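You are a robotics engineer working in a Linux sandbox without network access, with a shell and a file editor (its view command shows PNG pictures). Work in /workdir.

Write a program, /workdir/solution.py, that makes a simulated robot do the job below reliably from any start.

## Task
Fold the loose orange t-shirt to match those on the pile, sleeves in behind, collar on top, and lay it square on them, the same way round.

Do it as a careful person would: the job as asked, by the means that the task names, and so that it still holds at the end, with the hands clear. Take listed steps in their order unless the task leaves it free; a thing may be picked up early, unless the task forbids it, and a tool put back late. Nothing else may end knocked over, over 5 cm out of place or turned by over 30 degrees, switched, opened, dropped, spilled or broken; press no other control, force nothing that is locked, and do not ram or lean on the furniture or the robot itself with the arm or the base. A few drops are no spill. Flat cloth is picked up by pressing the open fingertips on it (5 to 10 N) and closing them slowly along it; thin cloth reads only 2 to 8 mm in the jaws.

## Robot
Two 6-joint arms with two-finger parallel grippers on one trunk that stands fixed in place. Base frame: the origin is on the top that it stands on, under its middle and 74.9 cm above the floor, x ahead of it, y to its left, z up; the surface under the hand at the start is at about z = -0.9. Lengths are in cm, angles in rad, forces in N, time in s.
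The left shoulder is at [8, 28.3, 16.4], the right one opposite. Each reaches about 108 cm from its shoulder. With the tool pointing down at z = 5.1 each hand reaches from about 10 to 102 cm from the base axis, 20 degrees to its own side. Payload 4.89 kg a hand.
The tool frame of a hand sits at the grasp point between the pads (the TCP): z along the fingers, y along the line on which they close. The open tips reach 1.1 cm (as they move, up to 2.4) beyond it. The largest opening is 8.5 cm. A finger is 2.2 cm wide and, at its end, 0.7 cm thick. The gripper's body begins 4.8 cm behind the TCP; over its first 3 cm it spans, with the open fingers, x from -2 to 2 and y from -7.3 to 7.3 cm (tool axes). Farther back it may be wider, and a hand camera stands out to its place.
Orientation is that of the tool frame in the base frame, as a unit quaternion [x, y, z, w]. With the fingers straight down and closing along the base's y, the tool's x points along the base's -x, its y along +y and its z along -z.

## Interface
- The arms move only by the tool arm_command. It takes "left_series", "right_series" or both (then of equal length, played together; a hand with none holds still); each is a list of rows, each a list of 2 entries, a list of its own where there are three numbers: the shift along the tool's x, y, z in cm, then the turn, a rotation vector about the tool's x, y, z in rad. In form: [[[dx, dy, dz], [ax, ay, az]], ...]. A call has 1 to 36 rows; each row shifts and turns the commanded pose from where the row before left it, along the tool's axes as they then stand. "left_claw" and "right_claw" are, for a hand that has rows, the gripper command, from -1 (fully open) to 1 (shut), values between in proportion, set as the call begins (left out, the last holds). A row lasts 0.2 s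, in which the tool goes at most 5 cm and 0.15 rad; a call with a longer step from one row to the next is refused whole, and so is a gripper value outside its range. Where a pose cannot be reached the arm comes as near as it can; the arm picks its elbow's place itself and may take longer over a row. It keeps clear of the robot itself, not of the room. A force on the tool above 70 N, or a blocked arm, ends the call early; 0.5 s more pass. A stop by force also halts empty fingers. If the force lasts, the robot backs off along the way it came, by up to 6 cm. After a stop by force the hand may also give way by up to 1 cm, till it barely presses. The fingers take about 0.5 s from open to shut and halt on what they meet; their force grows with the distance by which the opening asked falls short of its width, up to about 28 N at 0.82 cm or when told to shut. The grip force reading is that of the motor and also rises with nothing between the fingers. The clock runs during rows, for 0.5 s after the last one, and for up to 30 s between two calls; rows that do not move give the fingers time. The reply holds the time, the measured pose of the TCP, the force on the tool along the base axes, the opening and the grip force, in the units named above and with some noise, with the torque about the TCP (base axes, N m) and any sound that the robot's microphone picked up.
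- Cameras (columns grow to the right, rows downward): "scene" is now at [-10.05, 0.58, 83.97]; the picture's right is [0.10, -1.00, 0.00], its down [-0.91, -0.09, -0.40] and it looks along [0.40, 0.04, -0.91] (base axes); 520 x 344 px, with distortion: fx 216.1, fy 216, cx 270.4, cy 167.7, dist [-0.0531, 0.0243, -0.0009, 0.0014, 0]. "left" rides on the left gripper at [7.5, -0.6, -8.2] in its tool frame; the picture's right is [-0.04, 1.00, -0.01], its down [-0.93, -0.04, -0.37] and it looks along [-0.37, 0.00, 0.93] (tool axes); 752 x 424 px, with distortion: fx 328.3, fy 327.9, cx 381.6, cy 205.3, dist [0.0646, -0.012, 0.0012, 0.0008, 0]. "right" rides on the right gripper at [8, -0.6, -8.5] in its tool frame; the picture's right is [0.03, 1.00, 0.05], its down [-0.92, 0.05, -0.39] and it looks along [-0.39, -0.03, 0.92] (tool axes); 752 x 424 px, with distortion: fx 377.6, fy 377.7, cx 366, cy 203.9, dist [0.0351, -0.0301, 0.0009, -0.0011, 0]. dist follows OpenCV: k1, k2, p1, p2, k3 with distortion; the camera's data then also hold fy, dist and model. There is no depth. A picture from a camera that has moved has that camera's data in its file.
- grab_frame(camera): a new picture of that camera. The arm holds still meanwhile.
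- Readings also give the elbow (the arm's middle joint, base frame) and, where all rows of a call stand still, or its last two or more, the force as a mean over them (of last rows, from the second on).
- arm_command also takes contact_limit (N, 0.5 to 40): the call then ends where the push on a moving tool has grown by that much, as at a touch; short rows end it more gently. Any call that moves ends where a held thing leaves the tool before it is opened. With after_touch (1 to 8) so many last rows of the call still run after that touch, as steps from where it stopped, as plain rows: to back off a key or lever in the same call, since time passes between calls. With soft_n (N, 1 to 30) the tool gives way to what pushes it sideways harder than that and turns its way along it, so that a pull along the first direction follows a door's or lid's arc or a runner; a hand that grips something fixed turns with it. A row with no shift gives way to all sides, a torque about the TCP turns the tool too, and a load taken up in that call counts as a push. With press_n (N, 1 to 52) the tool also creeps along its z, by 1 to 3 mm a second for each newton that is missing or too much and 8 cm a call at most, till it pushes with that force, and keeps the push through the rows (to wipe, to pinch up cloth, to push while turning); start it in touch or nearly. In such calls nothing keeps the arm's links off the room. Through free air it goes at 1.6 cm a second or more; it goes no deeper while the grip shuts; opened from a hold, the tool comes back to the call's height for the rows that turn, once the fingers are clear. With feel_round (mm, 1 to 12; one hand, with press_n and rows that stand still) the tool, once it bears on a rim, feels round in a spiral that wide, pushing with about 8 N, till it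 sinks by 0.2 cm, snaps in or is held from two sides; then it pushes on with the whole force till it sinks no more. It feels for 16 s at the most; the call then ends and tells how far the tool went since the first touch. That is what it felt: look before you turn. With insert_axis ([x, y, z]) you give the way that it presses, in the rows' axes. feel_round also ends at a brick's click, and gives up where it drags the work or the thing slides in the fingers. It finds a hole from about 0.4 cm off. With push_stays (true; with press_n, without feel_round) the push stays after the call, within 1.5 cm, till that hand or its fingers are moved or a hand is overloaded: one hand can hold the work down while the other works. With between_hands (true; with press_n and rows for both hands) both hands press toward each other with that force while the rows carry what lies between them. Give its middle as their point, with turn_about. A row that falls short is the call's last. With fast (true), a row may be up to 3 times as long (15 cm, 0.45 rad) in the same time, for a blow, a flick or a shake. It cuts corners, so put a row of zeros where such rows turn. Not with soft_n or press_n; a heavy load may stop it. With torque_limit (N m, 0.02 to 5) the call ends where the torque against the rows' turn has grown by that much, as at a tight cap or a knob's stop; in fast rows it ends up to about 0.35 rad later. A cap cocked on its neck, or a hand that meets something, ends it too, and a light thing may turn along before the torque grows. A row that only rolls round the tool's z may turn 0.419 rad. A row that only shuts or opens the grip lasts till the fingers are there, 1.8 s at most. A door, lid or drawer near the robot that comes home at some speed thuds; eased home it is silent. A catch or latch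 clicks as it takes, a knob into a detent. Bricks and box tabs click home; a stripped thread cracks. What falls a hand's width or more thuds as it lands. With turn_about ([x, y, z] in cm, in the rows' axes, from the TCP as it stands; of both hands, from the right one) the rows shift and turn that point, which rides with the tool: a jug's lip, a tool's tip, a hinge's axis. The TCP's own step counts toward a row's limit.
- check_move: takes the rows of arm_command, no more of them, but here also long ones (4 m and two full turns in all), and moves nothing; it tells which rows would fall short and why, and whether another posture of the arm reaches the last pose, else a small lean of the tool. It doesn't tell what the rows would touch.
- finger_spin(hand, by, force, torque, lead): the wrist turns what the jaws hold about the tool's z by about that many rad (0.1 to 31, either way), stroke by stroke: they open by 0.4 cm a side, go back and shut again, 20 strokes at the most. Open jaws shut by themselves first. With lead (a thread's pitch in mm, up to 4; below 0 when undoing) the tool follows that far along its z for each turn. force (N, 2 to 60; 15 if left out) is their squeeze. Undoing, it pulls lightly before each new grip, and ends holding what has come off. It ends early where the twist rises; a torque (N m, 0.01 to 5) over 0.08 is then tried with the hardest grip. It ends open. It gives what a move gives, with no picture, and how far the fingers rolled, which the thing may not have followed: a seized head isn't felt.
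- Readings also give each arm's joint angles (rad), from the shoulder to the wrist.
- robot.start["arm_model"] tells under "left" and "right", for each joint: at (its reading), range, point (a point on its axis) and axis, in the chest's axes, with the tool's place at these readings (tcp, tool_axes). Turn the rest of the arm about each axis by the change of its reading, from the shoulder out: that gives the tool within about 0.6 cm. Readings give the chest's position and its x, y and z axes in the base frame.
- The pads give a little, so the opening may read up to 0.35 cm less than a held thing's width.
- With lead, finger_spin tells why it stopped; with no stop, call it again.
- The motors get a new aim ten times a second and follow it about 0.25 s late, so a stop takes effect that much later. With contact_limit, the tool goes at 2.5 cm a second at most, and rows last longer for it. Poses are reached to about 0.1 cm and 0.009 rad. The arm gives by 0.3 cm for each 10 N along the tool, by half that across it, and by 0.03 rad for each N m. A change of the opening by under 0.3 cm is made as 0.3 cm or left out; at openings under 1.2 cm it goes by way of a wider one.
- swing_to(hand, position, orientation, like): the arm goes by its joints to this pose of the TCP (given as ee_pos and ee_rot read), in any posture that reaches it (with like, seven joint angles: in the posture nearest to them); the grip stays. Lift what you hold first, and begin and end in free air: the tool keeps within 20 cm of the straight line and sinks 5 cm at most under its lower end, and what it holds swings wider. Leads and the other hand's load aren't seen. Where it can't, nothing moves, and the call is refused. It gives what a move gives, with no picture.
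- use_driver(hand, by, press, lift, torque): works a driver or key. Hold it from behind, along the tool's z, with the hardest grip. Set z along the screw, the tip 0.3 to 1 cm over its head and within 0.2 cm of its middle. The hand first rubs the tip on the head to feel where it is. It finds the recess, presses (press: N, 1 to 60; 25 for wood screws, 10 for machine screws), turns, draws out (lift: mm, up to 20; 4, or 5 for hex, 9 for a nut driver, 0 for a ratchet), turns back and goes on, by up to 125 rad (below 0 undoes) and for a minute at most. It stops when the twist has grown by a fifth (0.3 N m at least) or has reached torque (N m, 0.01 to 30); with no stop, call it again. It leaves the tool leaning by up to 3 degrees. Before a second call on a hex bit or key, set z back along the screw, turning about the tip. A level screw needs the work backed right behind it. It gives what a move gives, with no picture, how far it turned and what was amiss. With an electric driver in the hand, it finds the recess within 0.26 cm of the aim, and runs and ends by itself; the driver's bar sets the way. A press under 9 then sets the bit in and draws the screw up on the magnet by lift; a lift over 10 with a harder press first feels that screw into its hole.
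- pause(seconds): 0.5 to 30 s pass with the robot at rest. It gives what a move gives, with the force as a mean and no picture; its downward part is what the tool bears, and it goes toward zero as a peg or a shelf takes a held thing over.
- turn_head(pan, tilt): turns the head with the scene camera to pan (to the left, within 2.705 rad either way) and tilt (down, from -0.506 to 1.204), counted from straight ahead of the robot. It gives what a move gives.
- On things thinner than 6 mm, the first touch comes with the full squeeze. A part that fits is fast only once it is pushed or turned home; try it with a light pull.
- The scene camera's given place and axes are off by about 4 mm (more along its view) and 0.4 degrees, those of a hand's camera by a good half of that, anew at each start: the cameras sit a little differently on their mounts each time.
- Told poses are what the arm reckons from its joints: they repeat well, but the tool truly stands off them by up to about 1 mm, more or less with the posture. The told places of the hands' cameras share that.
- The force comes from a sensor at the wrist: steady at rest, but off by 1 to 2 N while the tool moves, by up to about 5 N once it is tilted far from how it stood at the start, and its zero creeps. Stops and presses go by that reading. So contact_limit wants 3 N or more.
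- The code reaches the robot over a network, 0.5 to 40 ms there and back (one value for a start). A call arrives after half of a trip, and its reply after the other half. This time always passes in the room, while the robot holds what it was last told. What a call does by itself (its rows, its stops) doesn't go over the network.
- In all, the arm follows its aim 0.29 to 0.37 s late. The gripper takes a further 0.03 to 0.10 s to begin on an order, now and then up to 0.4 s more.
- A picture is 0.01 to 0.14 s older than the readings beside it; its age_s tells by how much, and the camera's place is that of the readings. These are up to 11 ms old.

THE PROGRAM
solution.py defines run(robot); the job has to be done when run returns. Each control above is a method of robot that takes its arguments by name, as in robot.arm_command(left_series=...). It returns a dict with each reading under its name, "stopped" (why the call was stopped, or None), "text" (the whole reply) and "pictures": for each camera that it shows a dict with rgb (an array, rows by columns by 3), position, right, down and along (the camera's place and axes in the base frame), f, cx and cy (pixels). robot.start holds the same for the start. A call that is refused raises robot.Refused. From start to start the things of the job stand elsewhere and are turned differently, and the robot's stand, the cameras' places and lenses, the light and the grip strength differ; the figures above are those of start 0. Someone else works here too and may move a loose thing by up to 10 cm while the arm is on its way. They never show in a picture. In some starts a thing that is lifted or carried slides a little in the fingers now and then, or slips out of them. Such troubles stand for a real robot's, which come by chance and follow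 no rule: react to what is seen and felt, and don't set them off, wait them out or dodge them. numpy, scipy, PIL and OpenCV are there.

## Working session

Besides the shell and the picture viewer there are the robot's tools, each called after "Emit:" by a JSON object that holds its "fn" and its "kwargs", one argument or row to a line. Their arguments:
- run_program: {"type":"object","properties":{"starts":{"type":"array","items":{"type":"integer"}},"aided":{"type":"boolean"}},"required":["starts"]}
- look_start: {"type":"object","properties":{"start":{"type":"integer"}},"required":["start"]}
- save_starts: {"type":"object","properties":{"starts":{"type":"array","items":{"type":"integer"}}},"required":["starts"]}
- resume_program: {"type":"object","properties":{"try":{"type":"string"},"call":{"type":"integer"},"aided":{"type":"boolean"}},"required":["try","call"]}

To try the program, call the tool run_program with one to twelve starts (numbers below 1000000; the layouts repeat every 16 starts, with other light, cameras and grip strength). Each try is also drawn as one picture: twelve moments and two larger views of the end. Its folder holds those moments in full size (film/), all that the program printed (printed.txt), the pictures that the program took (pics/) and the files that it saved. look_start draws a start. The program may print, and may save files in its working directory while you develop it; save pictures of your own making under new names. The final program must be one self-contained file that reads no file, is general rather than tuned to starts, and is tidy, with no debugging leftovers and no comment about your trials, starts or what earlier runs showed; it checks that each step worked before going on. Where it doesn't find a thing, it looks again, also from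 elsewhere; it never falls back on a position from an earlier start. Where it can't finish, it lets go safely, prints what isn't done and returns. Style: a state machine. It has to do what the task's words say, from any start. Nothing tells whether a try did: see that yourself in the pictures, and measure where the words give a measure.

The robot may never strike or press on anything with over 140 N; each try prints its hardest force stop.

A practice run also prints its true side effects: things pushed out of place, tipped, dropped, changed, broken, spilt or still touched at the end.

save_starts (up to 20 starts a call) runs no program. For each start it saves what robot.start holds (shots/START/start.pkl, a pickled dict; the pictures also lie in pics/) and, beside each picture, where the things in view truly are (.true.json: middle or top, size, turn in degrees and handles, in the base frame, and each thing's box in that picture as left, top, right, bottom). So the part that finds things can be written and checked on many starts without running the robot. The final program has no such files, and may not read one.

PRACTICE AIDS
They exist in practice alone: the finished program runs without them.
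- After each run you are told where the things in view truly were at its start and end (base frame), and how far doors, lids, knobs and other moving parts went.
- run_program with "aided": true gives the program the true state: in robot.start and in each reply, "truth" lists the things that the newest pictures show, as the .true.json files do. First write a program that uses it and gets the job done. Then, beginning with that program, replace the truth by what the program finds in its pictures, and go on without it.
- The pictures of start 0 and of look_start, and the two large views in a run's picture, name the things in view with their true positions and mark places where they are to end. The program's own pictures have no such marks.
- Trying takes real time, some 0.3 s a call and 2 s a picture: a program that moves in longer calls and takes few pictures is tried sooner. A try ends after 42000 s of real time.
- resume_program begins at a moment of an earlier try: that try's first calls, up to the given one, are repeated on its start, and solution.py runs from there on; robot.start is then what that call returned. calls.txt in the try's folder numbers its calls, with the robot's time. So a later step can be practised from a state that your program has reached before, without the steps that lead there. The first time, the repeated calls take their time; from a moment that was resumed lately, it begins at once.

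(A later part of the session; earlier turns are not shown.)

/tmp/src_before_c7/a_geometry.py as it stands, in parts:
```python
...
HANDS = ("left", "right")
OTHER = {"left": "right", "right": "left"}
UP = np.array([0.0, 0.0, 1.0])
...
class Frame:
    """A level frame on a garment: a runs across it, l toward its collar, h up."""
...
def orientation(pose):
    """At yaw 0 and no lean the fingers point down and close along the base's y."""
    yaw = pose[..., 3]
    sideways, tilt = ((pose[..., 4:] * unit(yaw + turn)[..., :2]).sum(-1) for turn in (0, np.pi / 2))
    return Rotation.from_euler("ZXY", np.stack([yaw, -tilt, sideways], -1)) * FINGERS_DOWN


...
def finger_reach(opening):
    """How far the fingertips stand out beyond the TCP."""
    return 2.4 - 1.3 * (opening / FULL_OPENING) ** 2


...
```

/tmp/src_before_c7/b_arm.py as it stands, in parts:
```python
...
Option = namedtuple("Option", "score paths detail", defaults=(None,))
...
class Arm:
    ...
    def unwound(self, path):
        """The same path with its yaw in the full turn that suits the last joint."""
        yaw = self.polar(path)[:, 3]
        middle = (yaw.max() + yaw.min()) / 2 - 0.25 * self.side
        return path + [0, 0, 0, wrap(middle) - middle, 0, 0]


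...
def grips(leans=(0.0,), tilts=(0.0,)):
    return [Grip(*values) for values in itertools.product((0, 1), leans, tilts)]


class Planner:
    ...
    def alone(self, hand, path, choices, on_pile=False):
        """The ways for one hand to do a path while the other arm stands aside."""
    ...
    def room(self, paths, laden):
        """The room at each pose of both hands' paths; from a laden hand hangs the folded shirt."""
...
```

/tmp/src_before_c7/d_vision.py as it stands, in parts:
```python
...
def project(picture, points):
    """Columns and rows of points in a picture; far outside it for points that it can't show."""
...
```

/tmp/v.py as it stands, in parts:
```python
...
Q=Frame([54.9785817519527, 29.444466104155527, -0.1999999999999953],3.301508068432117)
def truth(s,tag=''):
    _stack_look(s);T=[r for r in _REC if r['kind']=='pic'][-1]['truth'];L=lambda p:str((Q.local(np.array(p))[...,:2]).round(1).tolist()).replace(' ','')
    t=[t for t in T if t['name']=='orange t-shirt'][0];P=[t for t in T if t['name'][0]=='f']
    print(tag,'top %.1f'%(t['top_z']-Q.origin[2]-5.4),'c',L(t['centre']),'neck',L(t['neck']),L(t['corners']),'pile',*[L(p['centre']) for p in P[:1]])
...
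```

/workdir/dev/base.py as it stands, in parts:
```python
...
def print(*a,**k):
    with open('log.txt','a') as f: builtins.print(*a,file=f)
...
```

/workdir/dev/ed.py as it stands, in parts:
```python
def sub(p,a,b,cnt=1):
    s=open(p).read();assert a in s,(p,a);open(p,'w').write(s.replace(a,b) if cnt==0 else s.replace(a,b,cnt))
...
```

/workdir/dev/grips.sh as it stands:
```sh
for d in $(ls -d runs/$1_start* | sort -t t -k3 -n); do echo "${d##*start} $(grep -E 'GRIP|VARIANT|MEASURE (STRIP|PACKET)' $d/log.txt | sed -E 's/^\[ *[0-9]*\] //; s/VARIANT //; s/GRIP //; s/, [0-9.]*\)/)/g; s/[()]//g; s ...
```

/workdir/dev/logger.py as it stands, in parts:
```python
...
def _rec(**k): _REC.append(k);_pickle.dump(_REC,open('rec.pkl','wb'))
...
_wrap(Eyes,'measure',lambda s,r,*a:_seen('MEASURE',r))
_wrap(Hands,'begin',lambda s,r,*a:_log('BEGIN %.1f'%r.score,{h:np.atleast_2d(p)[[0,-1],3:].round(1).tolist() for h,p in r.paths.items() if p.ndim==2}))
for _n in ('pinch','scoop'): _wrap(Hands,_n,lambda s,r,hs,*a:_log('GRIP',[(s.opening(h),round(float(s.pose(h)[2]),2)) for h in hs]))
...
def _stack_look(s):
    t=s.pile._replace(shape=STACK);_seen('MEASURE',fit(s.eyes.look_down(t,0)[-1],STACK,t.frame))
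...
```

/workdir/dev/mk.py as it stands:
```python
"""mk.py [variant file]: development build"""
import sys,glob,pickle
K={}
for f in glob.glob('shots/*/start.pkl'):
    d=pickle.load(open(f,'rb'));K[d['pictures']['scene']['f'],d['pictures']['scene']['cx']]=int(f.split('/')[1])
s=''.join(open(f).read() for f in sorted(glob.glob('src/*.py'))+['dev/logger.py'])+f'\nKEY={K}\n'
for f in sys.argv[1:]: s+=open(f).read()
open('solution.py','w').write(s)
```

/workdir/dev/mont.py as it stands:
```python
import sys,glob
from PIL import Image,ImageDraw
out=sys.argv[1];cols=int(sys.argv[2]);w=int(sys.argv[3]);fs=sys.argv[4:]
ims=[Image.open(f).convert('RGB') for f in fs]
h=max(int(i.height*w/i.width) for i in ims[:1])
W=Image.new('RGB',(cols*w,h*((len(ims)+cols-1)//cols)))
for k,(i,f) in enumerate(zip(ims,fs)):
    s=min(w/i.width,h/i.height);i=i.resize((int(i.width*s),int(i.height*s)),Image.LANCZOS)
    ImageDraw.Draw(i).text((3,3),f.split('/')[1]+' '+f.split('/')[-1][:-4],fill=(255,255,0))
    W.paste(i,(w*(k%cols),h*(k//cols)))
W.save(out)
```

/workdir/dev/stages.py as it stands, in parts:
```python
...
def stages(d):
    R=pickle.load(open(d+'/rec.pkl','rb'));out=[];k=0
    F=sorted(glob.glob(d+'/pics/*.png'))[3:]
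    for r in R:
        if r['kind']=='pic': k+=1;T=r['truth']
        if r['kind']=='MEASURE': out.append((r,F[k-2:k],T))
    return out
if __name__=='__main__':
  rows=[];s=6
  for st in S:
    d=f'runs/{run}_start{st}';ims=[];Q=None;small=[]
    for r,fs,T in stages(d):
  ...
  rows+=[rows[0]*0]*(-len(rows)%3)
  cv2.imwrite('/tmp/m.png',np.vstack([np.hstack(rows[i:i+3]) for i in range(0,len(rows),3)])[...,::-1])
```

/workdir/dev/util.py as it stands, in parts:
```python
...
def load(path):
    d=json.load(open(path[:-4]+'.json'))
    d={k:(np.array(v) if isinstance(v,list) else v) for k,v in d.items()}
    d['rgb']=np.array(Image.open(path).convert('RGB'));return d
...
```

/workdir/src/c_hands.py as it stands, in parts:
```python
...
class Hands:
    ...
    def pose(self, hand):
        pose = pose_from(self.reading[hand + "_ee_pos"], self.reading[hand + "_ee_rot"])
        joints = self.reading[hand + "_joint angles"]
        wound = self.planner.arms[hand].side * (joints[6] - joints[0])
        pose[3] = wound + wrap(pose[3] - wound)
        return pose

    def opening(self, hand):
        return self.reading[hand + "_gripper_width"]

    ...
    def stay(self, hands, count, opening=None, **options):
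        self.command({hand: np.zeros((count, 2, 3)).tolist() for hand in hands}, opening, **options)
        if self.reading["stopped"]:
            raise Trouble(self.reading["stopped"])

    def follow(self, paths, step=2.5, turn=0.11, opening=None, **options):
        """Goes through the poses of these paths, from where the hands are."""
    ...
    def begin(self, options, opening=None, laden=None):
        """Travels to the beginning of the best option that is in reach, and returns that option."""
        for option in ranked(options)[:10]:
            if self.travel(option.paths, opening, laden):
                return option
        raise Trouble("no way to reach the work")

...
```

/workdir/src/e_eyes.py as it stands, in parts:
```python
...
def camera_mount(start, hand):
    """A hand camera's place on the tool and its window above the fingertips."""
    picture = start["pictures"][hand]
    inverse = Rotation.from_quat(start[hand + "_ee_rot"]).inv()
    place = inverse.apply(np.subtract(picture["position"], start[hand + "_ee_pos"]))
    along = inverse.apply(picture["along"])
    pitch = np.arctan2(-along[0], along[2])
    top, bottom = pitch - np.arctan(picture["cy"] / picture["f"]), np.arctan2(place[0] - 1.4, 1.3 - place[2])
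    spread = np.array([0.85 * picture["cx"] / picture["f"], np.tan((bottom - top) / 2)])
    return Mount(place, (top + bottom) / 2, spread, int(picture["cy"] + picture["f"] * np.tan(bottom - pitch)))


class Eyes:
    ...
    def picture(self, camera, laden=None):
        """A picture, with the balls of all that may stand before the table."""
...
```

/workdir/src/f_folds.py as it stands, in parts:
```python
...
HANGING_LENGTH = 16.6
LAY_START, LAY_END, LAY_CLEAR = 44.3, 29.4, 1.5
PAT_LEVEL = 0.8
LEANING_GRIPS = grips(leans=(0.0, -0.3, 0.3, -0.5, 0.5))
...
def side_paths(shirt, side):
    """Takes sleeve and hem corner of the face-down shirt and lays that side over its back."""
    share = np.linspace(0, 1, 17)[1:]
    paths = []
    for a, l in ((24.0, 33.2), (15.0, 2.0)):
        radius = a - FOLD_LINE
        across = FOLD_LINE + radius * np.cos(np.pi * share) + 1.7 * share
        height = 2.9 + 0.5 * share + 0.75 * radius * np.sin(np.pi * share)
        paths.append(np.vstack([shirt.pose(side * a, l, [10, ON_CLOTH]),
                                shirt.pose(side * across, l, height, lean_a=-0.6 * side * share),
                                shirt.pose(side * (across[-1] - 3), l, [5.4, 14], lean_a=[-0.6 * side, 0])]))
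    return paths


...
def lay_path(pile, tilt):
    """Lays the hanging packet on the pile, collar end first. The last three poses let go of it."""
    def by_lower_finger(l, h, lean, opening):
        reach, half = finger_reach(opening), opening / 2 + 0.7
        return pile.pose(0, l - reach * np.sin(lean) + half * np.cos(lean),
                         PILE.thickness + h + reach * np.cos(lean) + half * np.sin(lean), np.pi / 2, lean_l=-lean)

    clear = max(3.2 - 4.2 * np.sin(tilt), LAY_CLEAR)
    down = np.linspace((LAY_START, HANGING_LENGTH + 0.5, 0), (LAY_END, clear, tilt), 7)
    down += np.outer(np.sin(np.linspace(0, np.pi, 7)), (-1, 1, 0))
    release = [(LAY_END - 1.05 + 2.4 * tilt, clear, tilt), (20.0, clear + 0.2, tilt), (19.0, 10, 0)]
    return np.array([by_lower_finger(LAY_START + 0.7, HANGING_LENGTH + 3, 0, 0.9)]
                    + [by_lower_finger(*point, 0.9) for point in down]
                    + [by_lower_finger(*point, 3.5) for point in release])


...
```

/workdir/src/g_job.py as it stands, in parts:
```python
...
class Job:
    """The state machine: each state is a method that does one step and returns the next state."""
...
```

Emit:
{"fn": "resume_program", "kwargs": {
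  "try": "021_start15",
  "call": 136,
  "aided": true
}}

```text
start 15: the program ran to its end; ended at 365 s after 59 calls; force stops 0; side effects: none; picture: runs/023_start15/film.png
truly, at the start (base frame, cm): orange t-shirt middle [31.8, -20.3, 0.0], its own corners (two of the hem, then the upper outer ends) [[60.1, -23.0, 0.0], [43.3, 5.7, 0.0], [9.9, -4.1, -0.1], [34.5, -47.9, 0.1]], the middle of its top edge [14.2, -30.4, 0.0], 100% lying open; folded orange t-shirt middle [21.5, 24.1, 4.8]; folded orange t-shirt middle [21.5, 23.5, 2.7]
truly, at the end (base frame, cm): orange t-shirt middle [21.7, 23.8, 5.8], its own corners (two of the hem, then the upper outer ends) [[15.0, 18.3, 5.0], [12.7, 24.7, 5.9], [19.1, 17.3, 6.9], [17.5, 28.0, 6.0]], the middle of its top edge [10.2, 19.8, 4.9], 25% lying open; folded orange t-shirt middle [21.6, 24.1, 4.0]; folded orange t-shirt middle [21.5, 23.5, 2.3]
[-0.2, -0.4, 0.3] [-0.1, -0.7, -0.2] [-0.3, 0.1, -0.1] [0.2, -0.8, 0.3] 
push (-13, 38) (-8.5, 38) 0.5 top 3.8 c [-0.2,34.2] neck [-2.7,46.7] [[4.1,47.9],[-7.6,44.9],[-7.8,24.0],[9.7,26.6]] pile [0.3,34.0]
[-0.5, -0.6, 0.5] [-0.4, 0.5, 0.2] [-0.7, -0.7, -0.3] [-0.4, 0.1, 0.0] 
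push (13, 29.5) (8.5, 29.5) 0.5 top 3.8 c [-0.2,34.1] neck [-2.7,46.7] [[4.1,47.9],[-7.7,44.9],[-7.8,24.0],[9.7,26.6]] pile [0.2,34.0]
[-0.3, 0.0, -0.4] [-1.3, 0.0, -0.1] [-0.7, -0.2, -0.4] [-1.0, 0.2, -0.5] 
push (2, 50) (2, 44) 0.5 top 3.8 c [-0.3,34.2] neck [-2.9,45.6] [[5.3,46.6],[-8.0,44.9],[-7.8,24.0],[9.6,26.6]] pile [0.2,33.9]
[0.0, -0.2, 0.0] [0.5, -0.5, 0.4] [-0.6, -0.1, 0.0] [0.2, 0.0, -0.4] 
push (0, 20) (0, 25) 0.5 top 3.7 c [-0.3,34.3] neck [-2.9,45.7] [[5.3,46.6],[-8.0,44.9],[-7.8,24.2],[9.6,26.7]] pile [0.2,33.9]
[0.0, -0.7, 4.1] [-1.8, -1.1, 2.4] [0.2, -0.6, -1.2] 
twist -0.7 0 -1.5 -0.3 top 3.4 c [-0.3,33.8] neck [-2.4,45.7] [[5.6,46.4],[-7.6,45.1],[-8.5,24.2],[8.5,25.4]] pile [0.0,33.8]
```

```bash
cd /workdir && cat > /tmp/e3.py <<'EOF'
import sys;sys.path.insert(0,'dev')
from ed import *
f='src/f_folds.py'
sub(f,'44.3, 29.4, 1.5\nPAT_LEVEL = 0.8','43.8, 28.7, 1.5\nPAT_LEVEL = 0.6')
sub(f,'for a, l in ((24.0, 33.2), (15.0, 2.0)):','for a, l, bend in ((24.0, 33.2, 2.8), (15.0, 2.0, 1.6)):')
sub(f,'+ 1.7 * share','+ bend * share')
sub(f,'''    down = np.linspace((LAY_START, HANGING_LENGTH + 0.5, 0), (LAY_END,''','''    start, end = np.array([LAY_START, LAY_END]) + 3 * (0.6 - tilt)
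    down = np.linspace((start, HANGING_LENGTH + 0.5, 0), (end,''')
sub(f,'[(LAY_END - 1.05','[(end - 1.05')
sub(f,'by_lower_finger(LAY_START + 0.7','by_lower_finger(start + 0.7')
sub('dev/logger.py',"{h:np.atleast_2d(p)[[0,-1],3:].round(1).tolist() for h,p in r.paths.items() if p.ndim==2}","{h:np.atleast_2d(p)[[0,-min(2,len(p))],3:].round(2).tolist() for h,p in r.paths.items() if p.ndim==2}")
EOF
python /tmp/e3.py; cat > dev/v24.py <<'EOF'
_lay=Job.lay_down
def lay_down(s):
    hand,grip=s.carrier;o=OTHER[hand];P=s.hands.pose(hand);m=s.eyes.mounts[o];opts=[]
    for turn,el,d in itertools.product((0,np.pi),(.8,1.,.6),(42,35,50)):
        F=Frame(P[:3]-9*UP,s.shirt.frame.yaw+turn)
        p=F.pose([0],-d*np.sin(el),d*np.cos(el),lean_l=m.lean-el);p[:,:3]-=orientation(p).apply(m.place);p=s.planner.arms[o].unwound(p)
        r=s.planner.room({hand:P[None],o:p},hand).min()
        if r>0: opts.append(Option(min(r,4)-turn/5+el-abs(d-42)/10,{o:p}))
    try:
        s.hands.begin(opts);s.hands.stay([o],2);s.eyes.picture(o);_rec(kind='HANG',pose=P,cam=o)
    except Trouble as e: print('hang look',e)
    for _ in (0,):
        s.hands.begin([x for y in (0,) for x in s.planner.alone(hand,np.array([[48,y,42,np.pi/2,0,0.]]),grips(leans=(grip.lean,)))],laden=hand)
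        s.hands.stay([hand],3);s.eyes.picture('scene');_rec(kind='HANG',pose=s.hands.pose(hand),cam='scene')
    return _lay(s)
Job.lay_down=lay_down
def inspect(s): _stack_look(s);s.left_to_do=None
Job.inspect=inspect
Job.MAX_TROUBLES=3
EOF
python dev/mk.py dev/v24.py; for k in 11 15 0; do python dev/fake2.py $k; sed -n '/GRIP \[(0.9, [0-9.]*)\]/,$p' /tmp/fake/log.txt | grep "BEGIN\|Error" | head -3; done
```

```text
The shirt lies folded on the pile.
t 221.29999999999984
[  10] BEGIN 5.0 {'left': [[-0.33, -0.71, 0.24], [-0.33, -0.71, 0.24]]}
[  10] BEGIN 2.8 {'right': [[1.57, -0.0, -0.3], [1.57, -0.0, -0.3]]}
[  10] BEGIN -0.0 {'right': [[0.6, -0.36, -0.01], [0.6, -0.3, -0.09]]}
The shirt lies folded on the pile.
t 199.79999999999993
[  20] BEGIN 4.0 {'right': [[0.92, -0.21, -0.28], [0.92, -0.21, -0.28]]}
[  20] BEGIN 4.0 {'left': [[1.57, 0.0, 0.0], [1.57, 0.0, 0.0]]}
[  20] BEGIN 3.5 {'left': [[1.79, -0.2, -0.05], [1.79, 0.59, 0.13]]}
The shirt lies folded on the pile.
t 191.99999999999997
[  15] BEGIN 2.2 {'left': [[0.42, -0.56, -0.25], [0.42, -0.56, -0.25]]}
[  15] BEGIN 4.0 {'right': [[1.57, 0.0, 0.0], [1.57, 0.0, 0.0]]}
[  15] BEGIN 4.0 {'right': [[-0.44, 0.0, 0.0], [-0.44, -0.26, -0.54]]}
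```

Emit:
{"fn": "run_program", "kwargs": {
  "starts": [6,7,15,16,17,20,22,23,26,27,29,31],
  "aided": true
}}

```text
start 6: the program ran to its end; ended at 285 s after 144 calls; force stops 0; side effects: none; picture: runs/024_start6/film.png
truly, at the start (base frame, cm): orange t-shirt middle [46.4, 24.9, 0.2], its own corners (two of the hem, then the upper outer ends) [[28.5, 47.2, 0.2], [19.6, 15.1, 0.2], [50.7, -2.4, 0.3], [64.1, 46.2, 0.2]], the middle of its top edge [65.9, 19.6, 0.2], 100% lying open; folded orange t-shirt middle [23.9, -14.6, 4.9]; folded orange t-shirt middle [24.4, -14.3, 2.9]; folded orange t-shirt middle [23.6, -14.3, 1.0]
truly, at the end (base frame, cm): orange t-shirt middle [24.0, -14.1, 6.4], its own corners (two of the hem, then the upper outer ends) [[32.6, -19.4, 6.4], [28.6, -22.1, 5.9], [31.1, -11.9, 7.3], [21.9, -19.0, 6.5]], the middle of its top edge [32.6, -22.9, 5.9], 27% lying open; folded orange t-shirt middle [23.9, -14.5, 4.4]; folded orange t-shirt middle [24.4, -14.2, 2.7]; folded orange t-shirt middle [23.6, -14.3, 0.9]
The shirt lies folded on the pile.

start 7: the program ran to its end; ended at 255 s after 141 calls; force stops 0; side effects: none; picture: runs/024_start7/film.png
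truly, at the start (base frame, cm): orange t-shirt middle [27.7, -14.9, 0.1], its own corners (two of the hem, then the upper outer ends) [[55.8, -19.7, 0.0], [41.3, 10.2, 0.1], [6.4, 2.8, 0.2], [28.5, -42.5, 0.1]], the middle of its top edge [9.5, -23.7, 0.0], 100% lying open
truly, at the end (base frame, cm): orange t-shirt middle [32.7, 36.9, 5.9], its own corners (two of the hem, then the upper outer ends) [[24.7, 29.7, 5.7], [24.9, 36.0, 5.0], [31.4, 29.4, 6.9], [30.0, 40.5, 5.9]], the middle of its top edge [21.4, 31.5, 5.9], 26% lying open; folded orange t-shirt middle [31.4, 37.3, 4.1]; folded orange t-shirt middle [31.5, 36.7, 2.5]; folded orange t-shirt middle [31.7, 37.5, 0.7]
The shirt lies folded on the pile.

start 15: the program ran to its end; ended at 262 s after 142 calls; force stops 0; side effects: none; picture: runs/024_start15/film.png
truly, at the start (base frame, cm): orange t-shirt middle [31.8, -20.3, 0.0], its own corners (two of the hem, then the upper outer ends) [[60.1, -23.0, 0.0], [43.3, 5.7, 0.0], [9.9, -4.1, -0.1], [34.5, -47.9, 0.1]], the middle of its top edge [14.2, -30.4, 0.0], 100% lying open; folded orange t-shirt middle [21.5, 24.1, 4.8]; folded orange t-shirt middle [21.5, 23.5, 2.7]
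truly, at the end (base frame, cm): orange t-shirt middle [22.5, 24.1, 6.1], its own corners (two of the hem, then the upper outer ends) [[13.4, 17.2, 6.1], [13.9, 24.9, 5.3], [20.9, 17.5, 6.9], [20.3, 28.8, 5.6]], the middle of its top edge [11.1, 21.3, 5.9], 26% lying open; folded orange t-shirt middle [21.5, 24.1, 4.2]; folded orange t-shirt middle [21.5, 23.5, 2.5]
The shirt lies folded on the pile.

start 16: the program ran to its end; ended at 264 s after 142 calls; force stops 0; side effects: none; picture: runs/024_start16/film.png
truly, at the start (base frame, cm): orange t-shirt middle [33.4, 2.9, -0.7], its own corners (two of the hem, then the upper outer ends) [[5.4, -2.5, -0.8], [29.6, -25.3, -0.7], [59.4, -6.2, -0.8], [22.8, 28.5, -0.6]], the middle of its top edge [47.3, 17.7, -0.8], 100% lying open; folded orange t-shirt middle [60.5, -28.2, 4.0]; folded orange t-shirt middle [60.0, -27.8, 2.0]; folded orange t-shirt middle [60.3, -28.6, 0.0]
truly, at the end (base frame, cm): orange t-shirt middle [59.0, -29.7, 5.1], its own corners (two of the hem, then the upper outer ends) [[59.9, -18.0, 5.0], [65.9, -22.4, 4.5], [54.7, -25.3, 4.9], [66.5, -30.3, 5.6]], the middle of its top edge [64.5, -19.8, 5.0], 27% lying open; folded orange t-shirt middle [60.4, -28.2, 3.3]; folded orange t-shirt middle [60.0, -27.8, 1.6]; folded orange t-shirt middle [60.3, -28.6, -0.1]
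The shirt lies folded on the pile.

start 17: the program ran to its end; ended at 262 s after 145 calls; force stops 0; side effects: none; picture: runs/024_start17/film.png
truly, at the start (base frame, cm): orange t-shirt middle [48.2, 23.0, -0.3], its own corners (two of the hem, then the upper outer ends) [[25.5, 40.2, -0.3], [24.7, 6.9, -0.3], [59.1, -2.5, -0.2], [60.3, 47.9, -0.2]], the middle of its top edge [68.5, 22.5, -0.3], 100% lying open; folded orange t-shirt middle [25.8, -14.4, 4.4]; folded orange t-shirt middle [25.3, -14.0, 2.4]; folded orange t-shirt middle [25.6, -14.8, 0.5]
truly, at the end (base frame, cm): orange t-shirt middle [25.7, -14.0, 5.7], its own corners (two of the hem, then the upper outer ends) [[27.4, -4.1, 5.4], [33.2, -8.7, 4.9], [21.5, -7.5, 6.5], [31.0, -16.2, 5.3]], the middle of its top edge [31.1, -3.1, 4.7], 27% lying open; folded orange t-shirt middle [25.7, -14.4, 3.7]; folded orange t-shirt middle [25.3, -14.0, 2.1]; folded orange t-shirt middle [25.6, -14.8, 0.4]
The shirt lies folded on the pile.

start 20: the program ran to its end; ended at 247 s after 142 calls; force stops 0; side effects: none; picture: runs/024_start20/film.png
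truly, at the start (base frame, cm): orange t-shirt middle [27.1, 2.4, 0.0], its own corners (two of the hem, then the upper outer ends) [[3.1, -13.0, -0.1], [34.1, -25.3, 0.0], [54.8, 3.8, 0.0], [7.9, 22.3, 0.0]], the middle of its top edge [34.6, 21.3, -0.1], 100% lying open; folded orange t-shirt middle [55.9, -21.1, 4.7]; folded orange t-shirt middle [55.6, -20.6, 2.7]; folded orange t-shirt middle [55.5, -21.4, 0.7]
truly, at the end (base frame, cm): orange t-shirt middle [55.4, -21.5, 6.1], its own corners (two of the hem, then the upper outer ends) [[59.8, -13.5, 5.5], [64.0, -18.3, 5.7], [54.9, -18.2, 6.4], [61.7, -24.6, 6.8]], the middle of its top edge [64.9, -14.2, 6.0], 26% lying open; folded orange t-shirt middle [55.8, -21.2, 4.1]; folded orange t-shirt middle [55.6, -20.6, 2.5]; folded orange t-shirt middle [55.5, -21.4, 0.7]
The shirt lies folded on the pile.

start 22: the program ran to its end; ended at 251 s after 141 calls; force stops 0; side effects: none; picture: runs/024_start22/film.png
truly, at the start (base frame, cm): orange t-shirt middle [46.4, 24.9, 0.2], its own corners (two of the hem, then the upper outer ends) [[28.5, 47.2, 0.2], [19.6, 15.1, 0.2], [50.7, -2.4, 0.3], [64.1, 46.2, 0.2]], the middle of its top edge [65.9, 19.6, 0.2], 100% lying open; folded orange t-shirt middle [23.9, -14.6, 4.9]; folded orange t-shirt middle [24.4, -14.3, 2.9]; folded orange t-shirt middle [23.6, -14.3, 1.0]
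truly, at the end (base frame, cm): orange t-shirt middle [24.2, -13.2, 6.1], its own corners (two of the hem, then the upper outer ends) [[33.2, -18.9, 6.3], [29.2, -22.1, 5.8], [31.0, -10.5, 6.8], [21.6, -18.3, 6.0]], the middle of its top edge [32.4, -21.8, 6.0], 27% lying open; folded orange t-shirt middle [24.0, -14.5, 4.2]; folded orange t-shirt middle [24.5, -14.2, 2.5]; folded orange t-shirt middle [23.6, -14.3, 0.8]
The shirt lies folded on the pile.

start 23: the program ran to its end; ended at 273 s after 141 calls; force stops 0; side effects: none; picture: runs/024_start23/film.png
truly, at the start (base frame, cm): orange t-shirt middle [27.7, -14.9, 0.1], its own corners (two of the hem, then the upper outer ends) [[55.8, -19.7, 0.0], [41.3, 10.2, 0.1], [6.4, 2.8, 0.2], [28.5, -42.5, 0.1]], the middle of its top edge [9.5, -23.7, 0.0], 100% lying open
truly, at the end (base frame, cm): orange t-shirt middle [31.7, 36.9, 6.0], its own corners (two of the hem, then the upper outer ends) [[25.2, 30.8, 5.3], [23.2, 36.6, 5.3], [30.9, 29.7, 7.1], [28.7, 40.4, 5.5]], the middle of its top edge [20.3, 31.5, 4.8], 27% lying open; folded orange t-shirt middle [31.3, 37.3, 4.1]; folded orange t-shirt middle [31.5, 36.8, 2.4]
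The shirt lies folded on the pile.

start 26: the program ran to its end; ended at 262 s after 142 calls; force stops 0; side effects: none; picture: runs/024_start26/film.png
truly, at the start (base frame, cm): orange t-shirt middle [28.7, 3.1, -0.4], its own corners (two of the hem, then the upper outer ends) [[53.7, -10.8, -0.5], [49.8, 22.3, -0.4], [14.5, 26.8, -0.4], [20.3, -23.3, -0.3]], the middle of its top edge [8.6, 0.7, -0.5], 100% lying open; folded orange t-shirt middle [34.8, 38.0, 4.3]; folded orange t-shirt middle [34.2, 38.0, 2.3]; folded orange t-shirt middle [34.8, 37.5, 0.4]
truly, at the end (base frame, cm): orange t-shirt middle [34.6, 36.5, 5.6], its own corners (two of the hem, then the upper outer ends) [[30.7, 47.2, 5.7], [36.9, 47.0, 5.0], [27.5, 38.4, 6.2], [39.6, 38.6, 5.4]], the middle of its top edge [33.4, 47.8, 6.1], 26% lying open; folded orange t-shirt middle [34.7, 37.9, 3.7]; folded orange t-shirt middle [34.2, 38.0, 2.0]; folded orange t-shirt middle [34.8, 37.5, 0.3]
The shirt lies folded on the pile.

start 27: the program ran to its end; ended at 262 s after 149 calls; force stops 0; side effects: none; picture: runs/024_start27/film.png
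truly, at the start (base frame, cm): orange t-shirt middle [36.7, 6.1, -0.6], its own corners (two of the hem, then the upper outer ends) [[30.6, 34.0, -0.6], [8.4, 9.2, -0.6], [28.4, -20.3, -0.5], [62.1, 17.2, -0.5]], the middle of its top edge [51.8, -7.4, -0.6], 100% lying open
truly, at the end (base frame, cm): orange t-shirt middle [-13.4, -11.5, 4.0], its own corners (two of the hem, then the upper outer ends) [[-5.1, -17.9, 4.8], [-9.9, -21.5, 4.9], [-7.4, -8.9, 5.2], [-16.8, -15.1, 4.4]], the middle of its top edge [-6.4, -20.4, 4.9], 23% lying open; folded orange t-shirt middle [-8.8, -17.8, 3.3]; folded orange t-shirt middle [-8.1, -17.7, 1.7]; folded orange t-shirt middle [-8.9, -17.6, 0.0]
The shirt lies folded on the pile.

start 29: the program ran to its end; ended at 281 s after 147 calls; force stops 0; side effects: none; picture: runs/024_start29/film.png
truly, at the start (base frame, cm): orange t-shirt middle [35.2, 8.3, 0.1], its own corners (two of the hem, then the upper outer ends) [[20.3, 32.6, 0.0], [7.4, 1.9, 0.1], [36.1, -19.4, 0.1], [55.5, 27.2, 0.1]], the middle of its top edge [53.9, 0.5, 0.0], 100% lying open
truly, at the end (base frame, cm): orange t-shirt middle [-8.6, -23.4, 6.1], its own corners (two of the hem, then the upper outer ends) [[-0.8, -18.6, 5.5], [1.7, -23.3, 5.7], [-6.9, -16.3, 7.1], [-4.9, -24.1, 5.4]], the middle of its top edge [2.3, -20.7, 6.7], 24% lying open; folded orange t-shirt middle [-7.9, -23.0, 4.2]; folded orange t-shirt middle [-7.9, -22.3, 2.5]; folded orange t-shirt middle [-8.2, -23.1, 0.7]
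The shirt lies folded on the pile.

start 31: the program ran to its end; ended at 263 s after 142 calls; force stops 0; side effects: none; picture: runs/024_start31/film.png
truly, at the start (base frame, cm): orange t-shirt middle [31.8, -20.3, 0.0], its own corners (two of the hem, then the upper outer ends) [[60.1, -23.0, 0.0], [43.3, 5.7, 0.0], [9.9, -4.1, -0.1], [34.5, -47.9, 0.1]], the middle of its top edge [14.2, -30.4, 0.0], 100% lying open
truly, at the end (base frame, cm): orange t-shirt middle [22.7, 23.5, 5.9], its own corners (two of the hem, then the upper outer ends) [[12.7, 18.5, 5.8], [14.4, 24.2, 5.2], [19.9, 16.9, 6.8], [19.8, 27.7, 5.6]], the middle of its top edge [11.2, 21.6, 5.8], 25% lying open; folded orange t-shirt middle [21.5, 24.1, 4.1]; folded orange t-shirt middle [21.5, 23.5, 2.4]
The shirt lies folded on the pile.
```

```bash
cd /workdir; sh dev/grips.sh 024; python dev/final.py 024; sed -n '/STATE lay_down/,/STATE smooth/p' runs/024_start27/log.txt | cut -c8-190 | head -30
```

```text
6 [0.59, 0.37] [0.31, 0.37] S 1.00 [ 0.2 -0.7] [0.4, 0.37] P 1.00 [ 0.3 -0.2] [0.96] 
7 [0.4, 0.47] [0.37, 0.31] S 1.00 [-1.1 -1.3] [0.37, 0.65] P 1.00 [-0.9 -0.5] [0.96] 
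15 [0.45, 0.4] [0.32, 0.24] S 1.00 [ 0.1 -1.4] [0.64, 0.77] P 0.99 [ 0.3 -0.8] [0.88] 
16 [0.41, 0.43] [0.23, 0.32] S 1.00 [-0.1 -1.6] [0.72, 0.75] P 1.00 [ 0.  -0.6] [1.07] 
17 [0.44, 0.36] [0.51, 0.25] S 0.99 [-1.2 -1.6] [0.84, 0.72] P 1.00 [-1.1 -0.7] [1.2] 
20 [0.62, 0.59] [0.2, 0.31] S 0.99 [ 0.3 -1.7] [0.55, 0.66] P 1.00 [ 0.4 -0.8] [0.97] 
22 [0.59, 0.35] [0.41, 0.32] S 1.00 [ 0.  -1.1] [0.68, 0.68] P 1.00 [ 0.  -0.6] [1.27] 
23 [0.64, 0.49] [0.29, 0.29] S 0.99 [-0.2 -1.7] [0.61, 0.49] P 1.00 [-0.4 -0.2] [0.84] 
26 [0.47, 0.4] [0.25, 0.33] S 1.00 [ 0.1 -1.3] [0.65, 0.53] P 1.00 [ 0.1 -0.7] [0.93] 
27 [0.56, 0.44] [0.36, 0.4] S 1.00 [-0.1 -1.8] [0.68, 0.64] P 0.99 [ 0.4 -1. ] [0.92] 
29 [0.43, 0.43] [0.32, 0.19] S 1.00 [-0.7 -2.2] [0.65, 0.51] P 0.99 [-0.6 -1.5] [0.97] 
31 [0.41, 0.48] [0.37, 0.41] S 1.00 [-0.9 -1.8] [0.54, 0.71] P 1.00 [-0.9 -0.9] [0.95] 
6 top 2.5 centre [-0.2, 33.4, 0.9] neck [-0.3, 45.7, 0.4] corners [[-5.8, 46.9], [-8.7, 24.0], [8.9, 24.0], [5.2, 47.2]]
7 top 2.9 centre [-0.4, 32.9, 0.8] neck [-1.0, 45.4, 0.8] corners [[7.7, 44.4], [-8.0, 45.2], [-9.2, 24.2], [7.4, 23.3]]
15 top 3.0 centre [-0.1, 32.9, 0.8] neck [-1.0, 44.6, 0.6] corners [[6.8, 44.6], [-8.1, 44.3], [-8.2, 23.3], [9.5, 24.9]]
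16 top 2.5 centre [-0.4, 32.1, 0.8] neck [-0.1, 43.4, 0.7] corners [[7.1, 43.3], [-8.7, 42.3], [-8.4, 22.6], [8.6, 22.7]]
17 top 2.6 centre [-0.2, 33.9, 0.9] neck [-0.2, 46.0, -0.1] corners [[8.5, 44.8], [-7.2, 46.1], [-8.9, 25.2], [8.0, 24.3]]
20 top 2.8 centre [0.4, 33.3, 1.0] neck [0.4, 45.2, 0.9] corners [[-5.0, 46.6], [-7.7, 23.9], [9.0, 25.0], [5.9, 45.9]]
22 top 2.5 centre [-0.7, 33.1, 0.9] neck [-0.5, 45.0, 0.8] corners [[-5.6, 46.2], [-9.5, 23.9], [7.9, 23.0], [7.5, 44.0]]
23 top 3.1 centre [-0.4, 33.9, 0.9] neck [-0.9, 46.5, -0.3] corners [[7.2, 45.6], [-8.8, 45.7], [-8.3, 24.6], [7.6, 25.4]]
26 top 3.0 centre [-0.3, 32.4, 1.0] neck [-1.3, 43.7, 1.5] corners [[-7.8, 43.6], [-8.3, 22.4], [9.7, 24.3], [5.9, 43.7]]
27 top 3.0 centre [0.5, 25.7, 0.3] neck [-0.4, 37.0, 1.2] corners [[-7.1, 36.4], [-7.2, 17.9], [9.7, 19.2], [6.6, 37.4]]
29 top 2.7 centre [0.3, 32.7, 0.8] neck [0.2, 43.9, 1.4] corners [[7.7, 43.8], [-7.2, 43.1], [-7.7, 23.4], [9.4, 24.8]]
31 top 3.1 centre [-0.2, 32.7, 0.8] neck [-0.2, 44.3, 0.7] corners [[5.2, 45.7], [-7.4, 44.2], [-8.7, 24.0], [7.7, 23.3]]
STATE lay_down
108 t=196 {'right_series': 33, 'left_series': 33}  | l [50.11, 32.97, 39.95] F[0.1, -0.3, 0.1] w8.52 | r [-1.96, -29.15, 25.78] F[-0.2, 1.1, -0.7] w0.88 , tilt: [0.0, 1.199]
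BEGIN -0.0 {'right': [[0.58, -0.36, -0.0], [0.58, -0.31, -0.08]]}
109 t=197 {'right_series': 3}  | r [-1.97, -29.12, 25.8] F[-0.9, 1.2, -1.0] w0.88 , tilt: [0.0, 1.199]
110 pic scene
111 t=200 {'right_series': 14}  | r [-10.5, -16.06, 8.92] F[0.1, -0.4, 0.6] w0.88 , tilt: [0.0, 1.199]
112 t=202 {'right_series': 1, 'right_claw': 0.18}  | r [-10.28, -16.46, 8.9] F[-0.4, 1.1, -0.6] w3.48 , tilt: [0.0, 1.199]
113 t=205 {'right_series': 12}  | r [-15.97, -7.91, 15.88] F[-0.1, 0.4, -1.0] w3.48 , tilt: [0.0, 1.199]
STATE smooth
```

View /tmp/f.png

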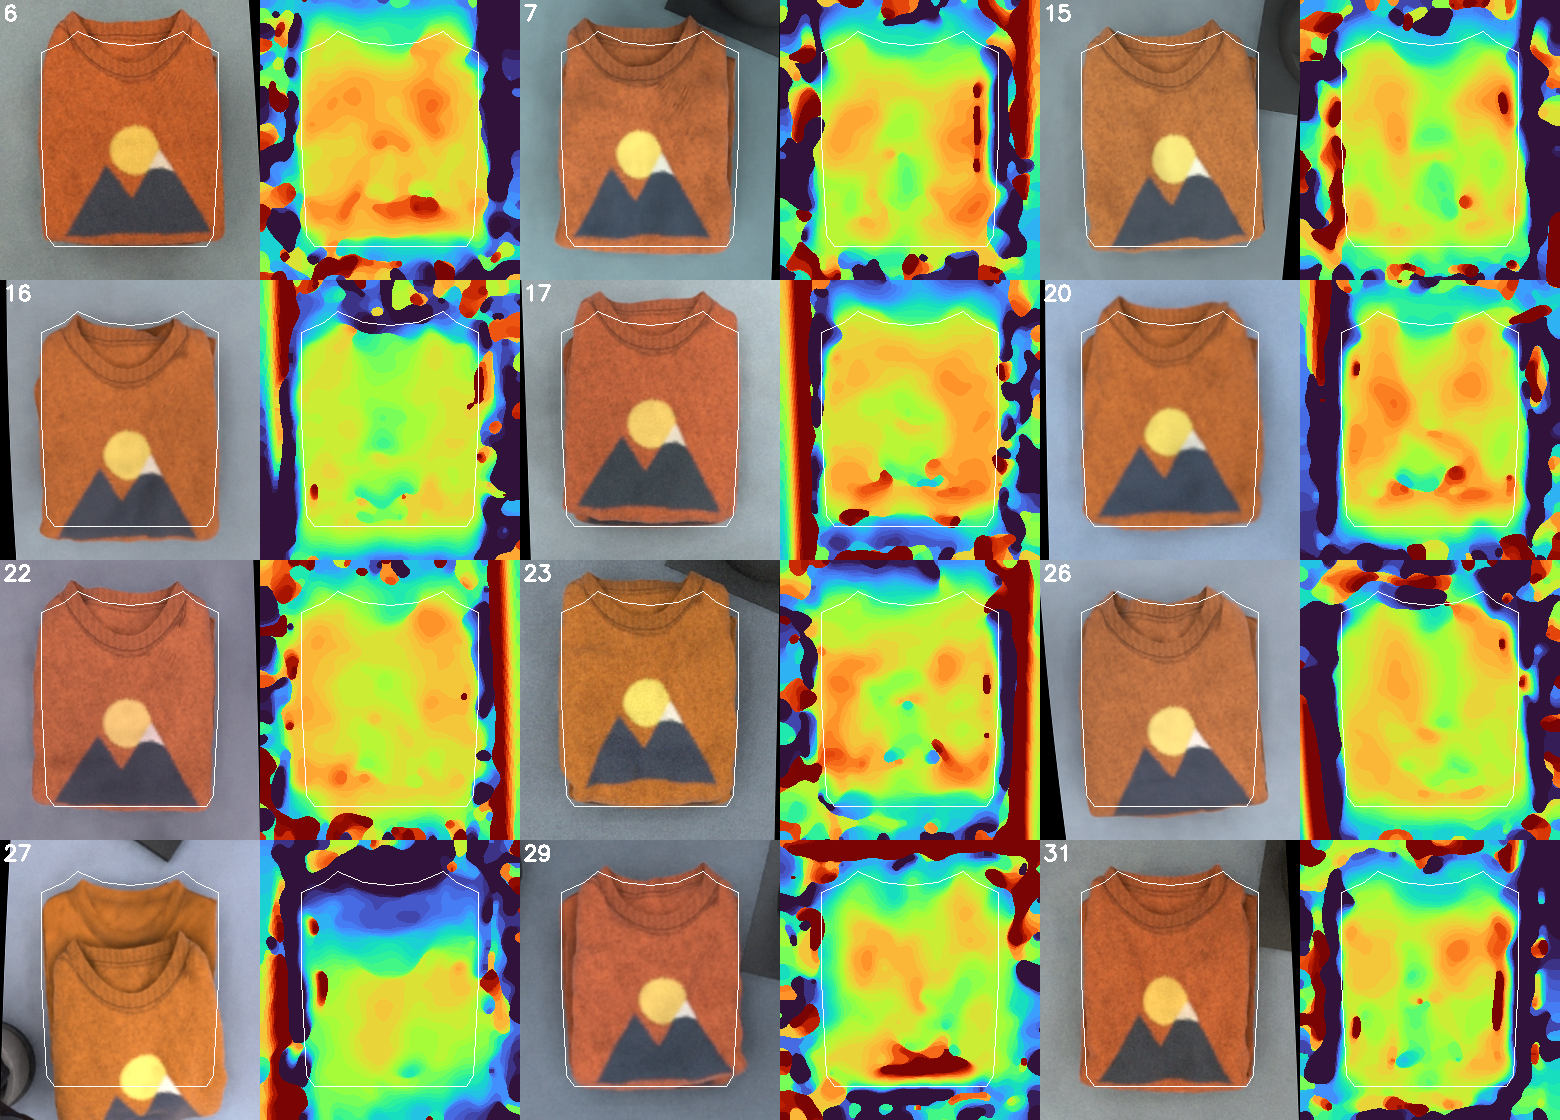

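```bash
cd /workdir && cat > dev/hangpics.py <<'EOF'
import sys;sys.path.insert(0,'dev')
from stages import *
def hangs(d):
    R=pickle.load(open(d+'/rec.pkl','rb'));F=sorted(glob.glob(d+'/pics/*.png'))[3:];k=0
    for r in R:
        if r['kind']=='pic': k+=1;T=r['truth']
        if r['kind']=='HANG': yield r,load(F[k-1]),T
if __name__=='__main__':
  rows=[];s=7
  for st in S:
    for r,p,T in hangs(f'runs/{run}_start{st}'):
        P=r['pose'];u=np.array([np.cos(P[3]),np.sin(P[3]),0])
        if np.cross(P[:3]-p['position'],u)[2]>0: u=-u
        D,A=np.meshgrid(np.arange(-7,28,1/s),np.arange(-14,14,1/s),indexing='ij')
        U,V=project(p,P[:3]+A[...,None]*u-D[...,None]*[0,0,1]);im=cv2.remap(p['rgb'],U.astype('f4'),V.astype('f4'),cv2.INTER_CUBIC)
        im[::4,14*s]=255;im[7*s,::4]=255;cv2.putText(im,f"{st} {r['cam']}",(3,15),0,.5,(255,255,255),2);rows.append(im)
  rows+=[rows[0]*0]*(-len(rows)%8)
  cv2.imwrite('/tmp/m.png',np.vstack([np.hstack(rows[i:i+8]) for i in range(0,len(rows),8)])[...,::-1])
EOF
python dev/hangpics.py 024
```

```text
(no output)
```

View /tmp/m.png

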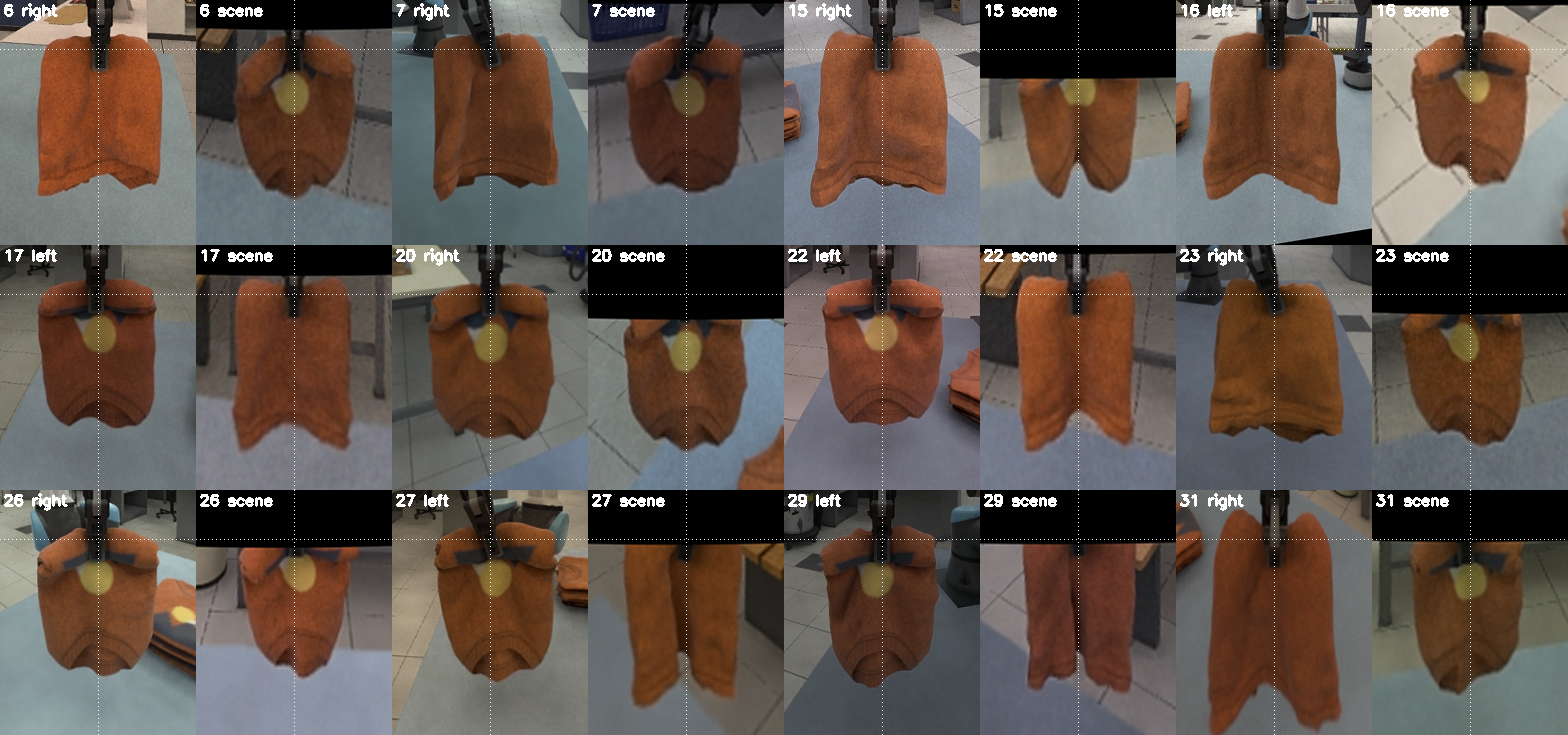

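```bash
cd /workdir && cat > /tmp/x.py <<'EOF'
def exp(s):
    H=s.hands;hand=[h for h in HANDS if H.opening(h)<3][0];P=H.pose(hand);tilt=-P[4:]@Q.along[:2];w0=H.opening(hand)
    def off(t,w): r,hf=finger_reach(w),w/2+.7;return np.r_[(-r*np.sin(t)+hf*np.cos(t))*Q.along+(r*np.cos(t)+hf*np.sin(t))*UP,0,-t*Q.along[:2]]
    def go(dl,dh,t,w,**k): H.follow({hand:P-off(tilt,w0)+off(t,w)+np.r_[dl*Q.along+dh*UP,0,0,0]},opening=w,step=1.4);s.eyes.picture(hand)
    print('tilt %.2f'%tilt);s.eyes.picture(hand)
    go(-1.05+2.4*tilt,0,tilt,3.5);go(-2,0,tilt,6);go(-4,0,tilt,8.5);go(-7,0,tilt,8.5);go(-10,0,tilt,8.5);go(-14,0.5,tilt,8.5);go(-14,9,0,8.5)
    truth(s)
EOF
cat > dev/relpics.sh <<'EOF'
d=$(ls -d runs/* | tail -1); python dev/mont.py /tmp/m.png 4 400 $(ls $d/pics/*.png | tail -${1:-10})
EOF
echo ok
```

```text
ok
```

Emit:
{"fn": "save_starts", "kwargs": {
  "starts": [16,17,20,22,23,26,27,29,31]
}}

```text
shots/16: start.pkl, pics/000_scene.true.json, pics/000_right.true.json, pics/000_left.true.json
shots/17: start.pkl, pics/000_scene.true.json, pics/000_right.true.json, pics/000_left.true.json
shots/20: start.pkl, pics/000_scene.true.json, pics/000_right.true.json, pics/000_left.true.json
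shots/22: start.pkl, pics/000_scene.true.json, pics/000_right.true.json, pics/000_left.true.json
shots/23: start.pkl, pics/000_scene.true.json, pics/000_right.true.json, pics/000_left.true.json
shots/26: start.pkl, pics/000_scene.true.json, pics/000_right.true.json, pics/000_left.true.json
shots/27: start.pkl, pics/000_scene.true.json, pics/000_right.true.json, pics/000_left.true.json
shots/29: start.pkl, pics/000_scene.true.json, pics/000_right.true.json, pics/000_left.true.json
shots/31: start.pkl, pics/000_scene.true.json, pics/000_right.true.json, pics/000_left.true.json
```

```bash
cd /workdir && python dev/res.py 024_start27 27 /tmp/x.py && echo built
```

```text
built
```

Emit:
{"fn": "resume_program", "kwargs": {
  "try": "024_start27",
  "call": 111,
  "aided": true
}}

```text
start 27: the program ran to its end; ended at 220 s after 21 calls; force stops 0; side effects: none; picture: runs/026_start27/film.png
truly, at the start (base frame, cm): orange t-shirt middle [36.7, 6.1, -0.6], its own corners (two of the hem, then the upper outer ends) [[30.6, 34.0, -0.6], [8.4, 9.2, -0.6], [28.4, -20.3, -0.5], [62.1, 17.2, -0.5]], the middle of its top edge [51.8, -7.4, -0.6], 100% lying open
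truly, at the end (base frame, cm): orange t-shirt middle [-14.2, -9.5, 4.7], its own corners (two of the hem, then the upper outer ends) [[-7.2, -15.0, 6.0], [-10.1, -18.3, 5.9], [-8.2, -6.2, 6.5], [-17.5, -12.7, 5.7]], the middle of its top edge [-7.8, -17.4, 6.1], 21% lying open; folded orange t-shirt middle [-8.7, -17.9, 4.0]; folded orange t-shirt middle [-8.1, -17.7, 2.0]
tilt 0.10
 top 5.3 c [0.1,23.6] neck [-0.9,33.7] [[3.0,36.7],[-7.4,34.1],[-7.3,16.1],[9.5,17.8]] pile [0.1,33.7]
```

```bash
cd /workdir && sh dev/relpics.sh
```

```text
(no output)
```

View /tmp/m.png

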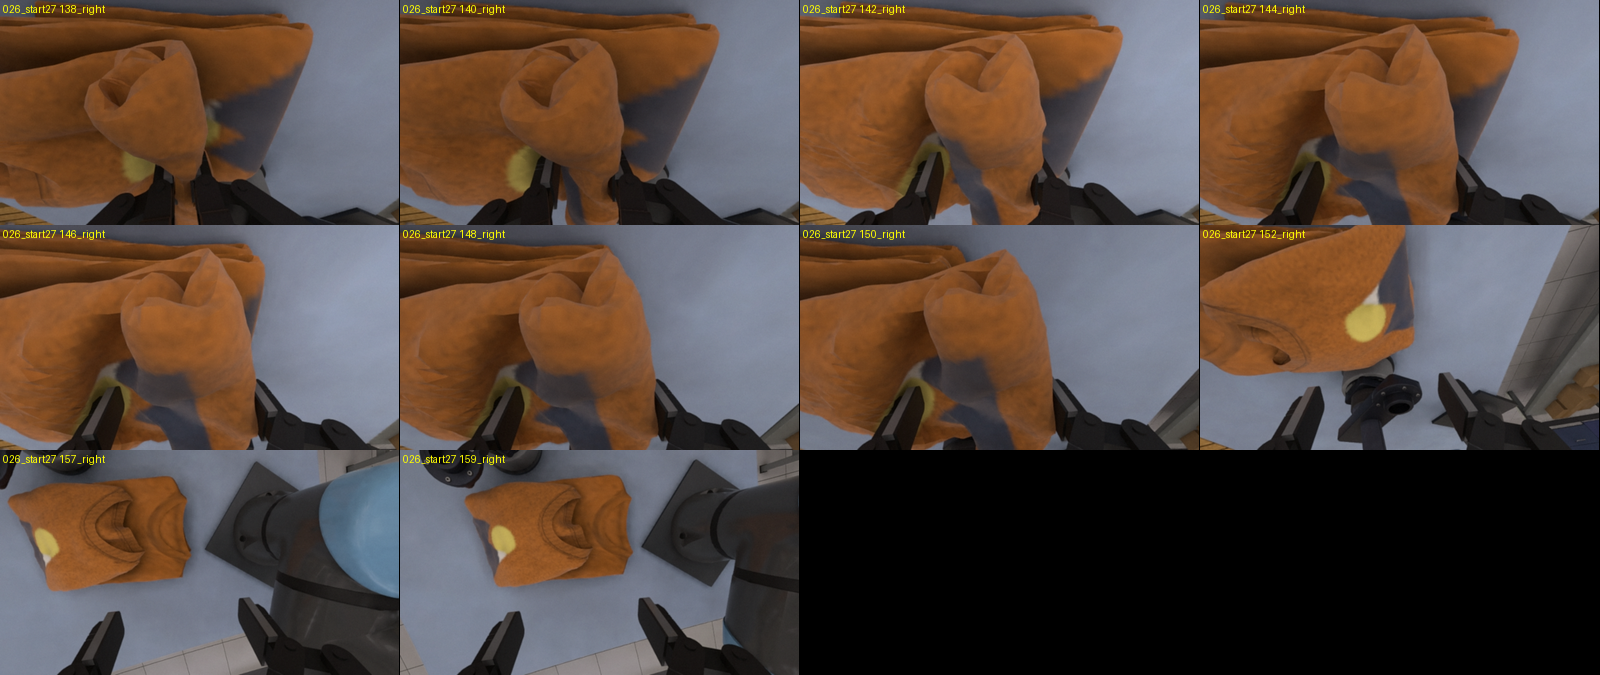

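```bash
cd /workdir && sed -i 's/^    go(-1.05.*/    go(-1.5,0,tilt,3.5);go(-3.8,.3,tilt,6);go(-6.2,.8,tilt,8.5);go(-7.2,2.5,tilt,8.5);go(-8.2,4.5,tilt,8.5);go(-9.5,7,tilt,8.5);go(-10,11,0,8.5)/' /tmp/x.py && python dev/res.py 024_start27 27 /tmp/x.py
```

```text
(no output)
```

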